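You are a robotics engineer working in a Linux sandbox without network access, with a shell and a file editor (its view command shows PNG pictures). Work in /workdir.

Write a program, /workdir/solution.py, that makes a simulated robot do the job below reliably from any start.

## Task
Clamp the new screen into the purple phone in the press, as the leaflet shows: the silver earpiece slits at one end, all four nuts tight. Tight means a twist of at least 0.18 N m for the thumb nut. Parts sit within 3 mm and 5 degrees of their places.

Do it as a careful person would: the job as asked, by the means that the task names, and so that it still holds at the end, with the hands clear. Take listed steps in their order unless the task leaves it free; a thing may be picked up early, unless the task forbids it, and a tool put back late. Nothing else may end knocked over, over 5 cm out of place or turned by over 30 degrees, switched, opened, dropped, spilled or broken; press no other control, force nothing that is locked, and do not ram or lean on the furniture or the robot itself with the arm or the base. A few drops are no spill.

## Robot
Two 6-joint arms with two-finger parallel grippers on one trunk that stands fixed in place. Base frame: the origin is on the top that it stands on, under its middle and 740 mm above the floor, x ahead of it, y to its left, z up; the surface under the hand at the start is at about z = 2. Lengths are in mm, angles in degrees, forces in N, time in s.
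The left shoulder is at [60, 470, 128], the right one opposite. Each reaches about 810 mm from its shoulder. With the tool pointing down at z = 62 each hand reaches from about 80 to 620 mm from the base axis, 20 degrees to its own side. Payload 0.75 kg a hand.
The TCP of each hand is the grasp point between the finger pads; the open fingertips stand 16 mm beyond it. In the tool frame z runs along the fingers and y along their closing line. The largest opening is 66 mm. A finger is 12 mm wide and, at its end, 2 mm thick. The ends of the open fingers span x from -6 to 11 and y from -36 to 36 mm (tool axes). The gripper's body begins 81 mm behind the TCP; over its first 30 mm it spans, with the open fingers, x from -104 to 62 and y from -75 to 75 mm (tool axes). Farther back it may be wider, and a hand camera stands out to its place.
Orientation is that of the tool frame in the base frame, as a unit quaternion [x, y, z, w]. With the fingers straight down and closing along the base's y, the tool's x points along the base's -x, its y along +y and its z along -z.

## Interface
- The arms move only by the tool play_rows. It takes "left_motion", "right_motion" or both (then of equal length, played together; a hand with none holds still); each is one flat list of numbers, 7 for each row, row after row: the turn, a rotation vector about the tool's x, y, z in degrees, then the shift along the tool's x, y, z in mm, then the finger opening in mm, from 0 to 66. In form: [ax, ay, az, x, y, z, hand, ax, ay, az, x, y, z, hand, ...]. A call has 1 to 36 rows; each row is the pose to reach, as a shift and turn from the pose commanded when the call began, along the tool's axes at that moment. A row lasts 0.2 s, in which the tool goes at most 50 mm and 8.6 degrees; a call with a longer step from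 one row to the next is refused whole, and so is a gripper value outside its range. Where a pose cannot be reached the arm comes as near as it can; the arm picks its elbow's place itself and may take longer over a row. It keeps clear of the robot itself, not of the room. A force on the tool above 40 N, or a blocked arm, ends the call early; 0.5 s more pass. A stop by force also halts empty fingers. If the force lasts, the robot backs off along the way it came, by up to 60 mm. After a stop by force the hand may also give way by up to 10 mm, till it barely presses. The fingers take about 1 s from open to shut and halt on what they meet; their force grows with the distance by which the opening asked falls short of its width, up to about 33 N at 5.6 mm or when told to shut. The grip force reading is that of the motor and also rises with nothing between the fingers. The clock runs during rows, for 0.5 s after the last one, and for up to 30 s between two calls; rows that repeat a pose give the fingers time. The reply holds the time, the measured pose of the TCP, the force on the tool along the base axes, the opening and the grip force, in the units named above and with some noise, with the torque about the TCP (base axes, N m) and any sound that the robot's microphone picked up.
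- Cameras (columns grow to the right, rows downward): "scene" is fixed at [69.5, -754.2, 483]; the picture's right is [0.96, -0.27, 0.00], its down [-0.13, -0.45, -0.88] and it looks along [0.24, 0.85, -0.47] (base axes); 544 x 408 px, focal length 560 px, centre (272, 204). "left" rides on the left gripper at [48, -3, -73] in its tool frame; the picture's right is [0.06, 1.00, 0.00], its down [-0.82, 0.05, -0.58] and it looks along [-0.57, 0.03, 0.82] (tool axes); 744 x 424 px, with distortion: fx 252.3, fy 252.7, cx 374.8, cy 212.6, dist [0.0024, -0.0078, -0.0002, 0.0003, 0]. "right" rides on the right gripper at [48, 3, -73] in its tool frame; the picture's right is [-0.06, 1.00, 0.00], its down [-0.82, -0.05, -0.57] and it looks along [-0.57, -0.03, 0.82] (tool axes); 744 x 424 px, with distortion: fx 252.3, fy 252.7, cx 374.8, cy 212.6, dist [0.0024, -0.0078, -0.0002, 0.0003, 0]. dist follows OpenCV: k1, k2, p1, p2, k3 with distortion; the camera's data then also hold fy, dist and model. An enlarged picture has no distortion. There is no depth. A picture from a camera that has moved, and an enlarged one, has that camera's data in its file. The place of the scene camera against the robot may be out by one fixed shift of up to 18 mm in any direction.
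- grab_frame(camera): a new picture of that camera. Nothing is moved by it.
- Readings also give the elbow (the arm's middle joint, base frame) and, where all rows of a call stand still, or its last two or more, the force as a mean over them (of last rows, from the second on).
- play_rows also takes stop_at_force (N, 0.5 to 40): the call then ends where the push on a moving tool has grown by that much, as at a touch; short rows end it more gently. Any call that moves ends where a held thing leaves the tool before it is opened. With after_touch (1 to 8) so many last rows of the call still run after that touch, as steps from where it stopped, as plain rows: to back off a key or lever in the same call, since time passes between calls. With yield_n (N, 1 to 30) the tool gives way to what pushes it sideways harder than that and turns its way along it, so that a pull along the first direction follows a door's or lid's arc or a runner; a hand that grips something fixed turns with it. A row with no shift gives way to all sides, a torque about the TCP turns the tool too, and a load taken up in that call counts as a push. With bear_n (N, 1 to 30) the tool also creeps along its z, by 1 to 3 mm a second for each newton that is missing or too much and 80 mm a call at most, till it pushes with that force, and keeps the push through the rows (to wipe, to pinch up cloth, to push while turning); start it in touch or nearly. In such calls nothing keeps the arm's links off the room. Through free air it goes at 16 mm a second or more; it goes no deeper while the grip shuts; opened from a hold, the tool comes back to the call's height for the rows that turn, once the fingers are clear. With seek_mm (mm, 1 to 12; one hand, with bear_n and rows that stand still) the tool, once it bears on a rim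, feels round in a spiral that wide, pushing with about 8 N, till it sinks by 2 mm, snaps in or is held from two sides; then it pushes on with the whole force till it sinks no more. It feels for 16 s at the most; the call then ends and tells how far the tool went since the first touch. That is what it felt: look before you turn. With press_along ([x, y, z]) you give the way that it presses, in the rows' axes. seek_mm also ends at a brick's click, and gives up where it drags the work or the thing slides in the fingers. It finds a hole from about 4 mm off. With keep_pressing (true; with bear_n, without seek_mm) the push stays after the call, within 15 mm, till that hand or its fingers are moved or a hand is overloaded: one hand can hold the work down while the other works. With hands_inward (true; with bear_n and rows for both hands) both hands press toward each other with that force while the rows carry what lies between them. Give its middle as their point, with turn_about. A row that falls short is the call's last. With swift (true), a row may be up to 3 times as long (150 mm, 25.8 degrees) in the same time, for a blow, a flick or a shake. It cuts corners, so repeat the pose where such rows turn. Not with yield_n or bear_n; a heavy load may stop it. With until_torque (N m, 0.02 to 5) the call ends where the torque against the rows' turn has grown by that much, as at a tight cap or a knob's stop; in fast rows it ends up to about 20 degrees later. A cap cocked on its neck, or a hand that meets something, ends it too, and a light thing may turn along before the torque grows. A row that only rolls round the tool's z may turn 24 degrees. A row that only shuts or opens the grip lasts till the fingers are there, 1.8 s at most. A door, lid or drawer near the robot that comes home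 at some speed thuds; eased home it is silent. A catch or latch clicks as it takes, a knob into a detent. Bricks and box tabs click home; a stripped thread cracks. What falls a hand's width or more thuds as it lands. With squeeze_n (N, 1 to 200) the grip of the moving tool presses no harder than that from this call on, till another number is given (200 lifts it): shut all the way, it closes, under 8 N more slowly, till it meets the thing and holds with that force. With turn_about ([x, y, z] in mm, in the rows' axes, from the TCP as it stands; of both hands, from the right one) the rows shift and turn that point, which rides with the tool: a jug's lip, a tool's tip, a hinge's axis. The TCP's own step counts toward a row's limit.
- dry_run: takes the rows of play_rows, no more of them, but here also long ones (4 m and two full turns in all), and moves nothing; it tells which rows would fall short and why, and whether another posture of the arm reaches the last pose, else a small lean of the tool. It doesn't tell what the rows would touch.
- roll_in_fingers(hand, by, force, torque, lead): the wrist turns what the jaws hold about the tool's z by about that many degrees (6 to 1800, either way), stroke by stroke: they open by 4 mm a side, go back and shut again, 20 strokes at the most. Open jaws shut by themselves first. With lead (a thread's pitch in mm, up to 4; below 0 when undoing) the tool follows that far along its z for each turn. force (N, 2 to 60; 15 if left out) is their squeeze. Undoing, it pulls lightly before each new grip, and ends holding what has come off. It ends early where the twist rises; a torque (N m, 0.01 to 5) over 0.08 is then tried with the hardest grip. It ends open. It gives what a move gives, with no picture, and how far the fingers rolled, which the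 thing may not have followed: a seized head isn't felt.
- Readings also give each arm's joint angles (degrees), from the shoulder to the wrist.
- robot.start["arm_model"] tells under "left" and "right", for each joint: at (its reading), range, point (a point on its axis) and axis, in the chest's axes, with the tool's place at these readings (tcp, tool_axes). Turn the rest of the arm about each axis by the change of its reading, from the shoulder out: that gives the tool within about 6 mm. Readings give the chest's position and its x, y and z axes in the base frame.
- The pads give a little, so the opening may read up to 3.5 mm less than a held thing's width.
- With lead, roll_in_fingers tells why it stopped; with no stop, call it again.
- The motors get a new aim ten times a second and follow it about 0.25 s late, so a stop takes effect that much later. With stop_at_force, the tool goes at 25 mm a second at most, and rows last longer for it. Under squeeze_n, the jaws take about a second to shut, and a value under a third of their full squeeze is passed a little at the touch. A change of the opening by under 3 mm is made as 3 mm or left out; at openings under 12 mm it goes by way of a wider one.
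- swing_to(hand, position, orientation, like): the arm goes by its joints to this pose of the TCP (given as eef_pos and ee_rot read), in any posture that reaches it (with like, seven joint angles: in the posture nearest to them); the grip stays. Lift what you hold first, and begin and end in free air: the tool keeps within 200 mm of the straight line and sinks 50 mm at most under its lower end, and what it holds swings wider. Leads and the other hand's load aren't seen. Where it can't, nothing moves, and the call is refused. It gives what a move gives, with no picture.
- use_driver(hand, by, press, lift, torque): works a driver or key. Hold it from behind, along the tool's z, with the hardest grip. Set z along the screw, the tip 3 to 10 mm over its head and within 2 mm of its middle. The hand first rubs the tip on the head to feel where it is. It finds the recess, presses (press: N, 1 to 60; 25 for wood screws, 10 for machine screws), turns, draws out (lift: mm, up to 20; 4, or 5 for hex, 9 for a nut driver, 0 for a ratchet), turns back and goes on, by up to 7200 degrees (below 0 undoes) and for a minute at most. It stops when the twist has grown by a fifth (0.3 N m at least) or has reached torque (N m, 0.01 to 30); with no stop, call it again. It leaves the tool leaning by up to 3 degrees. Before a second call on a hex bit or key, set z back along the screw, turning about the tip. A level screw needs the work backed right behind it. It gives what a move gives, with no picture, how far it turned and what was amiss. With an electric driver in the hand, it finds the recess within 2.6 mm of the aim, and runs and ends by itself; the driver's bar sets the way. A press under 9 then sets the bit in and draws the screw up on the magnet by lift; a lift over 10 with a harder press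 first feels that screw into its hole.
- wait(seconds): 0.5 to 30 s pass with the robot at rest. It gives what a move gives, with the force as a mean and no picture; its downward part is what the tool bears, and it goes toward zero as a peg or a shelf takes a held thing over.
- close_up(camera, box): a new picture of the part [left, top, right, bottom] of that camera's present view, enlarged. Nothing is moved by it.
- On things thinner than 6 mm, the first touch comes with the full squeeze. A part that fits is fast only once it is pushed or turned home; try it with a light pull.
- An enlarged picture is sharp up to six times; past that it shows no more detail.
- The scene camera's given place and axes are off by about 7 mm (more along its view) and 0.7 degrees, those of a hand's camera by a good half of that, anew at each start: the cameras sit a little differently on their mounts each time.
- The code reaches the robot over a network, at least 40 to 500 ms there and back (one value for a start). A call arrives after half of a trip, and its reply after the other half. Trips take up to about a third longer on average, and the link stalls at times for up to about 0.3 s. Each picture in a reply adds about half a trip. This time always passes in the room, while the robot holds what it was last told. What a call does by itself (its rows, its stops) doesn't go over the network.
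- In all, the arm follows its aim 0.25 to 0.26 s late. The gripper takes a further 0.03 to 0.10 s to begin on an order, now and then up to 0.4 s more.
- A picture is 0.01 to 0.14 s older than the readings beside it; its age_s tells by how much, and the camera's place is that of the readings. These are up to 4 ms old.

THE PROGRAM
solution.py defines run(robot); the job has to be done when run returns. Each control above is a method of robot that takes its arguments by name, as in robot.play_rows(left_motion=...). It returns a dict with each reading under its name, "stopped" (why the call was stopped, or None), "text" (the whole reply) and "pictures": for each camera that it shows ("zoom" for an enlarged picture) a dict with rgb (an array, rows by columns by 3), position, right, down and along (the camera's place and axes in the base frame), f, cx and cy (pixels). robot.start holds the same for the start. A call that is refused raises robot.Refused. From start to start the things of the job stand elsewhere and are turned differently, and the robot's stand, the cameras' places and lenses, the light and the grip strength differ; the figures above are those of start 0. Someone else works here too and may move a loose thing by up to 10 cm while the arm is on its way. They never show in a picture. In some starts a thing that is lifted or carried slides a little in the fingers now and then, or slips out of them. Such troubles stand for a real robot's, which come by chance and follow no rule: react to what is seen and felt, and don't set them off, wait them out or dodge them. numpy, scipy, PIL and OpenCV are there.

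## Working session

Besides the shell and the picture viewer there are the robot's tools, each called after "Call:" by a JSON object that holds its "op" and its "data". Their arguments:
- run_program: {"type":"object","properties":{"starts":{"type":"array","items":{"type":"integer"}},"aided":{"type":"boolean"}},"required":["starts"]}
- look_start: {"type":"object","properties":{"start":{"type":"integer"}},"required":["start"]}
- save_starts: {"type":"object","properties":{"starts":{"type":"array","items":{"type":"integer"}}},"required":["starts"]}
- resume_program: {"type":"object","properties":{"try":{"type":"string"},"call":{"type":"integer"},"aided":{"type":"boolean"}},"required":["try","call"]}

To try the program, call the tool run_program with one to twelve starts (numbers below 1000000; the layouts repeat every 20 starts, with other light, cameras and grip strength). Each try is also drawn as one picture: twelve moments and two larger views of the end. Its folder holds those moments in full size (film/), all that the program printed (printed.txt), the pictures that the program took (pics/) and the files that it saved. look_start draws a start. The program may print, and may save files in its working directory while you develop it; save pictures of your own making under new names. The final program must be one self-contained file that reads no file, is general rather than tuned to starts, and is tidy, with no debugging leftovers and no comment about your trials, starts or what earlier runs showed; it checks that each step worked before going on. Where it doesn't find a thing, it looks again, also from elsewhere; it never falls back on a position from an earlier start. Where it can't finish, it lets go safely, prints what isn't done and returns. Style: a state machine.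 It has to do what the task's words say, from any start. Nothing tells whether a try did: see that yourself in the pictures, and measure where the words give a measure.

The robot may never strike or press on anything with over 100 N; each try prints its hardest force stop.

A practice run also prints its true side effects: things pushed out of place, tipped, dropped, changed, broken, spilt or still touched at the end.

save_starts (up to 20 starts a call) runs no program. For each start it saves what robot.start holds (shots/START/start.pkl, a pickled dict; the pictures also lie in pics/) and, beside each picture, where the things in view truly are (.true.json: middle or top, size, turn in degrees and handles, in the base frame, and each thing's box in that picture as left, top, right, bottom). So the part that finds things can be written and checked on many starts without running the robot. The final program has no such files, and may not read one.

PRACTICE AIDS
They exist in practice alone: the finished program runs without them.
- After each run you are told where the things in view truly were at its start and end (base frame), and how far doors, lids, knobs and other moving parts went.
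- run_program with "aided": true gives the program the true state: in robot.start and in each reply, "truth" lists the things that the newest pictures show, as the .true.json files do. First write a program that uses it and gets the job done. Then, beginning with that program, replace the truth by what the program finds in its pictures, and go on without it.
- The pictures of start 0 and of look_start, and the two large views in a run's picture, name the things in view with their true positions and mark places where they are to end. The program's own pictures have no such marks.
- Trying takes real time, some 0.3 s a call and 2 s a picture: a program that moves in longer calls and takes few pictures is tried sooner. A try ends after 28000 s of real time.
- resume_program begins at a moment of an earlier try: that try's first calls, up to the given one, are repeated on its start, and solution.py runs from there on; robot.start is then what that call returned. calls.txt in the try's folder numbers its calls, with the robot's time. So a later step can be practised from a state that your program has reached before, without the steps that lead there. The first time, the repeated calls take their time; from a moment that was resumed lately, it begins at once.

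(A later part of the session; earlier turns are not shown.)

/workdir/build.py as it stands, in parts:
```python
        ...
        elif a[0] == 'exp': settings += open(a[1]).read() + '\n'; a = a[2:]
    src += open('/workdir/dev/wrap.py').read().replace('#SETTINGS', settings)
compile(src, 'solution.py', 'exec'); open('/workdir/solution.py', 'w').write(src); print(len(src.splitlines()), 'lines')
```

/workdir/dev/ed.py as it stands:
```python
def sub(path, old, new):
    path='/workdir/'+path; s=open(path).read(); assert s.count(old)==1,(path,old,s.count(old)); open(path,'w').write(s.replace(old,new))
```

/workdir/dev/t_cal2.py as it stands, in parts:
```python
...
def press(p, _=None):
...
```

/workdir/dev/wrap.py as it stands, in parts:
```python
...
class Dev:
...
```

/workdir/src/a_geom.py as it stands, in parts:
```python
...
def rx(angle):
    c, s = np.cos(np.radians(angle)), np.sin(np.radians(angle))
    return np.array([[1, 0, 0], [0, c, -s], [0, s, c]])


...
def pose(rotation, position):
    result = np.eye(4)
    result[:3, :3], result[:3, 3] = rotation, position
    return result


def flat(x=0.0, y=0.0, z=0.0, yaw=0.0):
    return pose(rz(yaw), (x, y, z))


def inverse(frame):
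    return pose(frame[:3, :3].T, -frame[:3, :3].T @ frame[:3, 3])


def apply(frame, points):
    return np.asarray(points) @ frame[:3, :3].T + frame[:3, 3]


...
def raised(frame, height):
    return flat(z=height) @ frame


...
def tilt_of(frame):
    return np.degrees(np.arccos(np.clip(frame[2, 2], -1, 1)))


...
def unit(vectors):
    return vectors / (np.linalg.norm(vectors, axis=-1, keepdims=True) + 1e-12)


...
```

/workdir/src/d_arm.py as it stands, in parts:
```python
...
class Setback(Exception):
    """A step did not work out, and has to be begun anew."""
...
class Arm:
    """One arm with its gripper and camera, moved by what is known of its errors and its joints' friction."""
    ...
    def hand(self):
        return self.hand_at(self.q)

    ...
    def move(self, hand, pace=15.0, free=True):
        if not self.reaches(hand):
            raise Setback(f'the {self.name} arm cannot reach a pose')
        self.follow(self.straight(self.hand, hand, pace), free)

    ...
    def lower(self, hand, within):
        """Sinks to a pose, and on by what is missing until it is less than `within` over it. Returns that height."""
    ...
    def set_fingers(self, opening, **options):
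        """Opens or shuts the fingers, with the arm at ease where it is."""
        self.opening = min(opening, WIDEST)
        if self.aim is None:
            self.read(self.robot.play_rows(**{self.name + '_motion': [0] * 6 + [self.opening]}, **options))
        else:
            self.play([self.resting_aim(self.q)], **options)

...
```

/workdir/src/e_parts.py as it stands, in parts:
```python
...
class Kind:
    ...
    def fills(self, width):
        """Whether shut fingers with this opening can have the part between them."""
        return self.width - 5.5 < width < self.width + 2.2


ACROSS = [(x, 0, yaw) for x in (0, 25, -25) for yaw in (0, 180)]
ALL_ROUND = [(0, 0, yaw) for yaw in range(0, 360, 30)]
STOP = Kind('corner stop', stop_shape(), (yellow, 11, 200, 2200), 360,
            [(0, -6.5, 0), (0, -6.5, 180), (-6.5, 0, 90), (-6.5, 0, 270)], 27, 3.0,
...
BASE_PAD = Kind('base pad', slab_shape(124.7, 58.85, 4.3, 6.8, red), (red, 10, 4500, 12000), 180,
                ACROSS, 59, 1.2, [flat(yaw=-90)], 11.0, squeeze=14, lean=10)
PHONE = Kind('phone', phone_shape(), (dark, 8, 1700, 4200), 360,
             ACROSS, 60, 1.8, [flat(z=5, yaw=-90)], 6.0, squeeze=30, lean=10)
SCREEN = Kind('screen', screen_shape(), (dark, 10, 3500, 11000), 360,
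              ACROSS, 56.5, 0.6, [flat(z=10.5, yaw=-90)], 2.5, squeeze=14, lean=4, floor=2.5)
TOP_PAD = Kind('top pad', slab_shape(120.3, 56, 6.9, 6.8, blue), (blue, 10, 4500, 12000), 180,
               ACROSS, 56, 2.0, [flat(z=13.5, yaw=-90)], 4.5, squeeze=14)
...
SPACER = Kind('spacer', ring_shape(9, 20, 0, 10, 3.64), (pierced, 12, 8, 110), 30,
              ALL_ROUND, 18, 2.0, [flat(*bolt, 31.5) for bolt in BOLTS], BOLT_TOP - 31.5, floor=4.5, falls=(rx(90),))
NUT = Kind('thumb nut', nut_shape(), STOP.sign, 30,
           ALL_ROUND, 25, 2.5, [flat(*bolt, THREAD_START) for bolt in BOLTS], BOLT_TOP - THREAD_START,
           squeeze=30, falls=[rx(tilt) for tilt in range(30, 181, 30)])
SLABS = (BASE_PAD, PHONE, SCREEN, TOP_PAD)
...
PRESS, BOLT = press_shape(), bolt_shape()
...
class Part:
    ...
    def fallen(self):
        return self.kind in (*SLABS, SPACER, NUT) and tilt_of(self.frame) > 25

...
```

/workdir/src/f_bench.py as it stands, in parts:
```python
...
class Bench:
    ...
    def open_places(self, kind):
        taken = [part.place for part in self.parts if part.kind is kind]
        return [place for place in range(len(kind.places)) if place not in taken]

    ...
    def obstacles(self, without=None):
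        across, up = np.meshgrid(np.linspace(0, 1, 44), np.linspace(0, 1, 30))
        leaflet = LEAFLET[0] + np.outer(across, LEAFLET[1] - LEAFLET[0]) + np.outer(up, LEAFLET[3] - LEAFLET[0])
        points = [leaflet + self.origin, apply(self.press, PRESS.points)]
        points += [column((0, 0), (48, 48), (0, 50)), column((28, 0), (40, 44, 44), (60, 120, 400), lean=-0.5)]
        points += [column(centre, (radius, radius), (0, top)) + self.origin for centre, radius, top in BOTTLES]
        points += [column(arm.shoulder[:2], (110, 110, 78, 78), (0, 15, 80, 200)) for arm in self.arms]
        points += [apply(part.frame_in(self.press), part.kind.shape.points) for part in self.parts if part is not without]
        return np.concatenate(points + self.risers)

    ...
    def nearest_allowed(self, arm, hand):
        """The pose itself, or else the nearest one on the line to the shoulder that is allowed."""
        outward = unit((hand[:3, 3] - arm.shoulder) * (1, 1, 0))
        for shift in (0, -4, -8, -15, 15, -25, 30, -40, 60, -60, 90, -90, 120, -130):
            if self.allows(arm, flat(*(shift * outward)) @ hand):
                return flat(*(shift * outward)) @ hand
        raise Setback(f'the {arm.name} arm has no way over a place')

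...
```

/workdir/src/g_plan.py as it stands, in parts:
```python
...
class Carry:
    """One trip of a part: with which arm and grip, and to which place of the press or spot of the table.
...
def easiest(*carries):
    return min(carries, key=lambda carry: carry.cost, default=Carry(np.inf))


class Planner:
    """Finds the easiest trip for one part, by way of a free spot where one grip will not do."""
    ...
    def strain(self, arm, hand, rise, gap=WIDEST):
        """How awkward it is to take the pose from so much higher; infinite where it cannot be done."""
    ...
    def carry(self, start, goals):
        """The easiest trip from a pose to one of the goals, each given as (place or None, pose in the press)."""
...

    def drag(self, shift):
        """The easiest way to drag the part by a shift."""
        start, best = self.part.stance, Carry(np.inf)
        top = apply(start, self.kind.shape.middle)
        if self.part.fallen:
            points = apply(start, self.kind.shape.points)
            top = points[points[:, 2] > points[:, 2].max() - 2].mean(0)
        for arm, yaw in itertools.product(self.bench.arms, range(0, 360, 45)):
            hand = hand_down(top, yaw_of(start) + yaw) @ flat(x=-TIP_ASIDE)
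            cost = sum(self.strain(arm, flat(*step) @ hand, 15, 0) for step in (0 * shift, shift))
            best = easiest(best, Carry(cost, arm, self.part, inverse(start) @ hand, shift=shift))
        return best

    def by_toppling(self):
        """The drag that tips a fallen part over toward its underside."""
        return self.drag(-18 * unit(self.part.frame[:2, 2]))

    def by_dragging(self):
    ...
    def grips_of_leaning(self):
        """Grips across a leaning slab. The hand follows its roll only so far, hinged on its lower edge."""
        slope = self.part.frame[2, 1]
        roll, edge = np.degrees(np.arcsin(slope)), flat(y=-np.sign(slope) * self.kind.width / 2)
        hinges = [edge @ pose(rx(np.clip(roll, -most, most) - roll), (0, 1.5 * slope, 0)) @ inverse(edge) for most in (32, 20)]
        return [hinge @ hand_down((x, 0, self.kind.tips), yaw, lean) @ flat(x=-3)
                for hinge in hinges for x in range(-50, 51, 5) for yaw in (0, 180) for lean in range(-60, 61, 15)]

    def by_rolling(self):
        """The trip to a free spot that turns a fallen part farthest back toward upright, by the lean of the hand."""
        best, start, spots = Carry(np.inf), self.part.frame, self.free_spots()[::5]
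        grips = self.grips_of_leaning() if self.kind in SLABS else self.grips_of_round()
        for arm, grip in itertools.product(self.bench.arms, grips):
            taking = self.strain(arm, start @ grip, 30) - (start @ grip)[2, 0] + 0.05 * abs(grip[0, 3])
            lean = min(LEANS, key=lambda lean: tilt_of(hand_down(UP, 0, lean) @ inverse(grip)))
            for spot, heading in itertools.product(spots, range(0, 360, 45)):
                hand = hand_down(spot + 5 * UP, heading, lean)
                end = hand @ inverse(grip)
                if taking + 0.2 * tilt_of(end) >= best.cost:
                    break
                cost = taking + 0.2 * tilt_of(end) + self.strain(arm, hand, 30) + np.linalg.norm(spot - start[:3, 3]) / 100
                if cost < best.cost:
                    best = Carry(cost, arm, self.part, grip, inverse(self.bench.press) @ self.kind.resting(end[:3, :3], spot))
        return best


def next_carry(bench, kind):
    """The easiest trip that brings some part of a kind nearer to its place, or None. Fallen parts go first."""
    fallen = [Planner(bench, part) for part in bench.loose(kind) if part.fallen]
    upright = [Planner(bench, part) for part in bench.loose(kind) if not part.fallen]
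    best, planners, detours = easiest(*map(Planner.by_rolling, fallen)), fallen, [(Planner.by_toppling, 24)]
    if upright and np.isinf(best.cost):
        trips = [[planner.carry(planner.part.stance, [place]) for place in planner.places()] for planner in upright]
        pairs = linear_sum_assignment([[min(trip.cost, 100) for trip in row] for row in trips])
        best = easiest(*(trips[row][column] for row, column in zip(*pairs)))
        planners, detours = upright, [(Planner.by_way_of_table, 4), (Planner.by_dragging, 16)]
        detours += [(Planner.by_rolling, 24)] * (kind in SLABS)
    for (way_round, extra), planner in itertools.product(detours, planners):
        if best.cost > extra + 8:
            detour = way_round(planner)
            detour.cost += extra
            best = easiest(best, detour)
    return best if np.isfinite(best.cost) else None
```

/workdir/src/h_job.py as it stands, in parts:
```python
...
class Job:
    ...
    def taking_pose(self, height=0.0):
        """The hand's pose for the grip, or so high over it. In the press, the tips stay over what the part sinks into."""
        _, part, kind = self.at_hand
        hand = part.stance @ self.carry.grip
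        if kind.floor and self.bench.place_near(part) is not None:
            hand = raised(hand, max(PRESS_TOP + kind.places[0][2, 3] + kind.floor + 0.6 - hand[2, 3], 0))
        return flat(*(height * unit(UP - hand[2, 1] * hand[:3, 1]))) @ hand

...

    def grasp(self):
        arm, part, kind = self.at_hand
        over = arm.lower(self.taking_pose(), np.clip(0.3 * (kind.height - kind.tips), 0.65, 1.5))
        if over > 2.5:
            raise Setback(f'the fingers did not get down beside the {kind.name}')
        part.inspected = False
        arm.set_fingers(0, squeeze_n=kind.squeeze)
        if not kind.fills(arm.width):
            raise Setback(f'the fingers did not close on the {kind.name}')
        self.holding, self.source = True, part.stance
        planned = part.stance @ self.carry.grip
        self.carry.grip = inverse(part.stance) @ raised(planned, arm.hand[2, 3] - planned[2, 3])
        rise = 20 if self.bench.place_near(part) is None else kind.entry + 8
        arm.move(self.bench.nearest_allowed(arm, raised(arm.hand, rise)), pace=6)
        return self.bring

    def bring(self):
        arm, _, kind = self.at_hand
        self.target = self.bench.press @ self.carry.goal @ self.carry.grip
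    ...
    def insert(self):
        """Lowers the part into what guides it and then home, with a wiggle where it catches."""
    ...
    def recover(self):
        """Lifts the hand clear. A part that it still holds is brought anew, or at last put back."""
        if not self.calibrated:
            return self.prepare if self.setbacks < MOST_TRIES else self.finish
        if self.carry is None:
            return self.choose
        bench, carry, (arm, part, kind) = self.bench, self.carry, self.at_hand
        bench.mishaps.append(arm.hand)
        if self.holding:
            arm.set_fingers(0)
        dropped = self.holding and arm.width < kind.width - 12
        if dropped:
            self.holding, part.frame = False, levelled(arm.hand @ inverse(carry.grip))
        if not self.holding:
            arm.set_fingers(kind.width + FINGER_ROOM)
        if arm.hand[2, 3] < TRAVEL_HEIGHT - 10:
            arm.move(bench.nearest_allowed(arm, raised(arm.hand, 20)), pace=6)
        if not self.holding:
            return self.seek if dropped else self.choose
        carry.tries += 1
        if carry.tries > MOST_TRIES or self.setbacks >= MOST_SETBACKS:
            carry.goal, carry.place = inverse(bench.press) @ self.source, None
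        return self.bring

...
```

```bash
cd /workdir/dev; cat > /tmp/e.py <<'E'
import sys; sys.path.insert(0,'/workdir/dev')
from ed import sub
sub('src/h_job.py',"""        over = arm.lower(self.taking_pose(), np.clip(0.3 * (kind.height - kind.tips), 0.65, 1.5))
        if over > 2.5:
            raise Setback(f'the fingers did not get down beside the {kind.name}')
""","""        within = np.clip(0.3 * (kind.height - kind.tips), 0.65, 1.5)
        over = arm.lower(self.taking_pose(), within)
        if part.fallen or over > 2.5:
            arm.set_fingers(kind.width + 3)
            over = arm.lower(self.taking_pose(), within)
        if over > 2.5 + 2 * part.fallen:
            raise Setback(f'the fingers did not get down beside the {kind.name}')
""")
sub('src/h_job.py',"""    def grasp(self):
""","""    def grasp(self):
        \"\"\"Takes the part and lifts it. Fingers that something beside it holds up are narrowed, and sink again.\"\"\"
""")
sub('src/h_job.py',"""raised(arm.hand, rise)), pace=6)
        return self.bring
""","""raised(arm.hand, rise)), pace=6)
        if kind.lost(arm.width):
            raise Setback(f'the {kind.name} did not come along')
        return self.bring
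""")
sub('src/h_job.py',"self.holding and arm.width < kind.width - 12","self.holding and kind.lost(arm.width)")
sub('src/e_parts.py',"""        return self.width - 5.5 < width < self.width + 2.2
""","""        return self.width - 5.5 < width < self.width + 2.2

    def lost(self, width):
        \"\"\"Whether shut fingers with this opening surely hold the part no longer.\"\"\"
        return width < self.width - 12
""")
sub('src/e_parts.py',"        return self.kind in (*SLABS, SPACER, NUT) and tilt_of(self.frame) > 25",
"        return tilt_of(self.frame) > (13 if self.kind in SLABS else 25 if self.kind.falls else 180)")
sub('src/g_plan.py',"""        hinges = [edge @ pose(rx(np.clip(roll, -most, most) - roll), (0, 1.5 * slope, 0)) @ inverse(edge) for most in (32, 20)]
""","""        lags = {max(abs(roll) - most, lag) for most in (32, 20) for lag in (0, min(abs(roll), 4))}
        hinges = [edge @ pose(rx(-np.sign(roll) * lag), (0, 1.5 * slope, 0)) @ inverse(edge) for lag in lags]
""")
sub('src/g_plan.py',"""            taking = self.strain(arm, start @ grip, 30) - (start @ grip)[2, 0] + 0.05 * abs(grip[0, 3])
""","""            taking = start @ grip
            taking = self.strain(arm, taking, 30) - taking[2, 0] + 20 * abs(taking[2, 1]) + 0.05 * abs(grip[0, 3])
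""")
sub('src/g_plan.py','''    def drag(self, shift):
        """The easiest way to drag the part by a shift."""
        start, best = self.part.stance, Carry(np.inf)
        top = apply(start, self.kind.shape.middle)
        if self.part.fallen:
            points = apply(start, self.kind.shape.points)
            top = points[points[:, 2] > points[:, 2].max() - 2].mean(0)
''','''    def drag(self, shift, top=None):
        """The easiest way to drag the part by a shift, with the fingertips on its middle or on the given point."""
        start, best = self.part.stance, Carry(np.inf)
        top = apply(start, self.kind.shape.middle) if top is None else top
''')
sub('src/g_plan.py',"""        return self.drag(-18 * unit(self.part.frame[:2, 2]))
""","""        points = apply(self.part.frame, self.kind.shape.points)
        return self.drag(-18 * unit(self.part.frame[:2, 2]), points[points[:, 2] > points[:, 2].max() - 2].mean(0))
""")
sub('src/g_plan.py',"""    best, planners, detours = easiest(*map(Planner.by_rolling, fallen)), fallen, [(Planner.by_toppling, 24)]
""","""    best, planners = easiest(*map(Planner.by_rolling, fallen)), fallen
    detours = [(Planner.by_dragging, 20), (Planner.by_toppling, 28)]
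""")
sub('src/g_plan.py',"[(Planner.by_rolling, 24)] * (kind in SLABS)","[(Planner.by_rolling, 12)] * (kind in SLABS)")
sub('src/f_bench.py',"points = [leaflet + self.origin, apply(self.press, PRESS.points)]",
"""face = list(itertools.product(range(-60, 61, 8), range(-96, 97, 8), (0,)))
        points = [leaflet + self.origin, apply(self.press, PRESS.points), apply(self.press, face)]""")
E
python3 /tmp/e.py; grep -n "obstacles" ../src/g_plan.py ../src/h_job.py | cut -c1-170
(timeout 560 python3 t_drop.py 8 0 2 4 6 8 10 12 14 16 18 > /tmp/d1.txt & timeout 560 python3 t_drop.py 8 1 3 5 7 9 11 13 15 17 19 > /tmp/d2.txt; wait); cat /tmp/d1.txt /tmp/d2.txt | awk '{print $2,$3}' | sort | uniq -c; grep -h NONE /tmp/d1.txt /tmp/d2.txt | head -20; grep -h drag /tmp/d1.txt | head -12; cat /tmp/d1.txt /tmp/d2.txt | awk '{print $NF}' | sort -n | tail -2
```

```text
../src/g_plan.py:30:        self.obstacles, self.strains = bench.obstacles(without=part), {}
../src/g_plan.py:38:                room = clearance(hand, min(self.kind.width + FINGER_ROOM, gap), self.obstacles)
../src/g_plan.py:65:        low = self.obstacles[self.obstacles[:, 2] < 80, :2]
../src/g_plan.py:110:        heights = apply(inverse(start), self.obstacles)[:, 2]
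../src/g_plan.py:111:        beside = self.obstacles[(heights > 2) & (heights < 40) & ~self.kind.spans(start, self.obstacles)]
../src/h_job.py:90:            if arm.reaches(hand) and clearance(hand, WIDEST, self.bench.obstacles()) > 10:
      1 base_pad NONE
     48 base_pad direct
     38 base_pad drag
     73 base_pad table
     41 screen direct
      9 screen drag
    110 screen table
15 base_pad NONE tilt 66 roll -66 at [61. 33. 20.] yaw -93 cost None t 2
4 base_pad drag tilt 32 roll -32 at [70. 62. -4.] yaw -89 cost 28 t 2
4 screen drag tilt 12 roll -12 at [ 82. -48.  -4.] yaw -91 cost 21 t 4
8 screen drag tilt 43 roll -43 at [ 65. -50.  -1.] yaw -90 cost 29 t 2
10 base_pad drag tilt 9 roll -9 at [89. 57. -4.] yaw -81 cost 26 t 3
10 base_pad drag tilt 12 roll 12 at [ 97.  59. -10.] yaw -89 cost 26 t 5
10 base_pad drag tilt 66 roll -66 at [62. 42. 19.] yaw -89 cost 31 t 2
10 base_pad drag tilt 6 roll 1 at [ 7. 21.  7.] yaw -82 cost 31 t 3
10 base_pad drag tilt 52 roll -52 at [71. 49. 15.] yaw -84 cost 33 t 2
12 base_pad drag tilt 1 roll 0 at [99. 47. -7.] yaw -90 cost 24 t 5
12 base_pad drag tilt 35 roll -33 at [90. 72. 18.] yaw -108 cost 39 t 2
12 base_pad drag tilt 69 roll -68 at [55. 45. 32.] yaw -102 cost 28 t 2
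12 screen drag tilt 0 roll 0 at [102. -66.  -9.] yaw -90 cost 20 t 5
7
7
```

```bash
cd /workdir; cat > exp/slabdrops.py <<'E'
class Inj: rng = None; n = {}
TIMES = {BASE_PAD: 3, PHONE: 2, SCREEN: 3, TOP_PAD: 1}
_follow = Arm.follow
def _inj_follow(arm, path, free=True):
    job = Dev.job
    if Inj.rng is None: Inj.rng = np.random.default_rng(int(Dev.robot.start['pictures']['left']['rgb'].sum()))
    if job.holding and job.carry.place is not None and len(path) > 5 and Inj.state == 'bring':
        kind = job.carry.part.kind
        if Inj.n.get(kind, 0) < TIMES.get(kind, 0):
            Inj.n[kind] = Inj.n.get(kind, 0) + 1
            _follow(arm, path, free)
            src = Inj.src.setdefault(kind, job.source)[:2, 3] - job.bench.press[:2, 3]
            d = Inj.rng.uniform(15, 125 if kind in (BASE_PAD, SCREEN) else 170)
            arm.move(raised(arm.hand, max(74 - arm.hand[2, 3], 0)))
            there = flat(*(unit(src) * d + Inj.rng.normal(0, 4, 2))) @ arm.hand @ flat(yaw=Inj.rng.normal(0, 4))
            arm.move(job.bench.nearest_allowed(arm, there))
            if d > 115 and kind in (BASE_PAD, SCREEN): arm.move(raised(arm.hand, -12))
            arm.set_fingers(66)
            job.setbacks = 0
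            raise Setback(f'INJECTED drop of {kind.name} at {(inverse(job.bench.press) @ arm.hand)[:3, 3].round()}')
    return _follow(arm, path, free)
Arm.follow = _inj_follow
Inj.src, Inj.state = {}, None
def STOP_AT(job, name):
    Inj.state = name
    return name == 'choose' and not job.bench.open_places(TOP_PAD) or Dev.calls > 1100
E
python3 build.py exp exp/slabdrops.py; grep -n "STOP_AT" dev/wrap.py | cut -c1-200; sed -n '/def state_wrap\|STOP_AT(/,+6p' dev/wrap.py | head -30
```

```text
2014 lines
86:        if STOP_AT and STOP_AT(job, name): raise KeyboardInterrupt
88:STOP_AT = None; RESUME = []; EXPERIMENT = None
        if STOP_AT and STOP_AT(job, name): raise KeyboardInterrupt
    patch(Job, name, None, before)
STOP_AT = None; RESUME = []; EXPERIMENT = None
#SETTINGS
import inspect as _i
for _n in 'prepare measure_arms survey choose approach grasp bring align insert release inspect recover finish seek run_down tighten put_down drag'.split():
    if hasattr(Job, _n): _state(_n)
```

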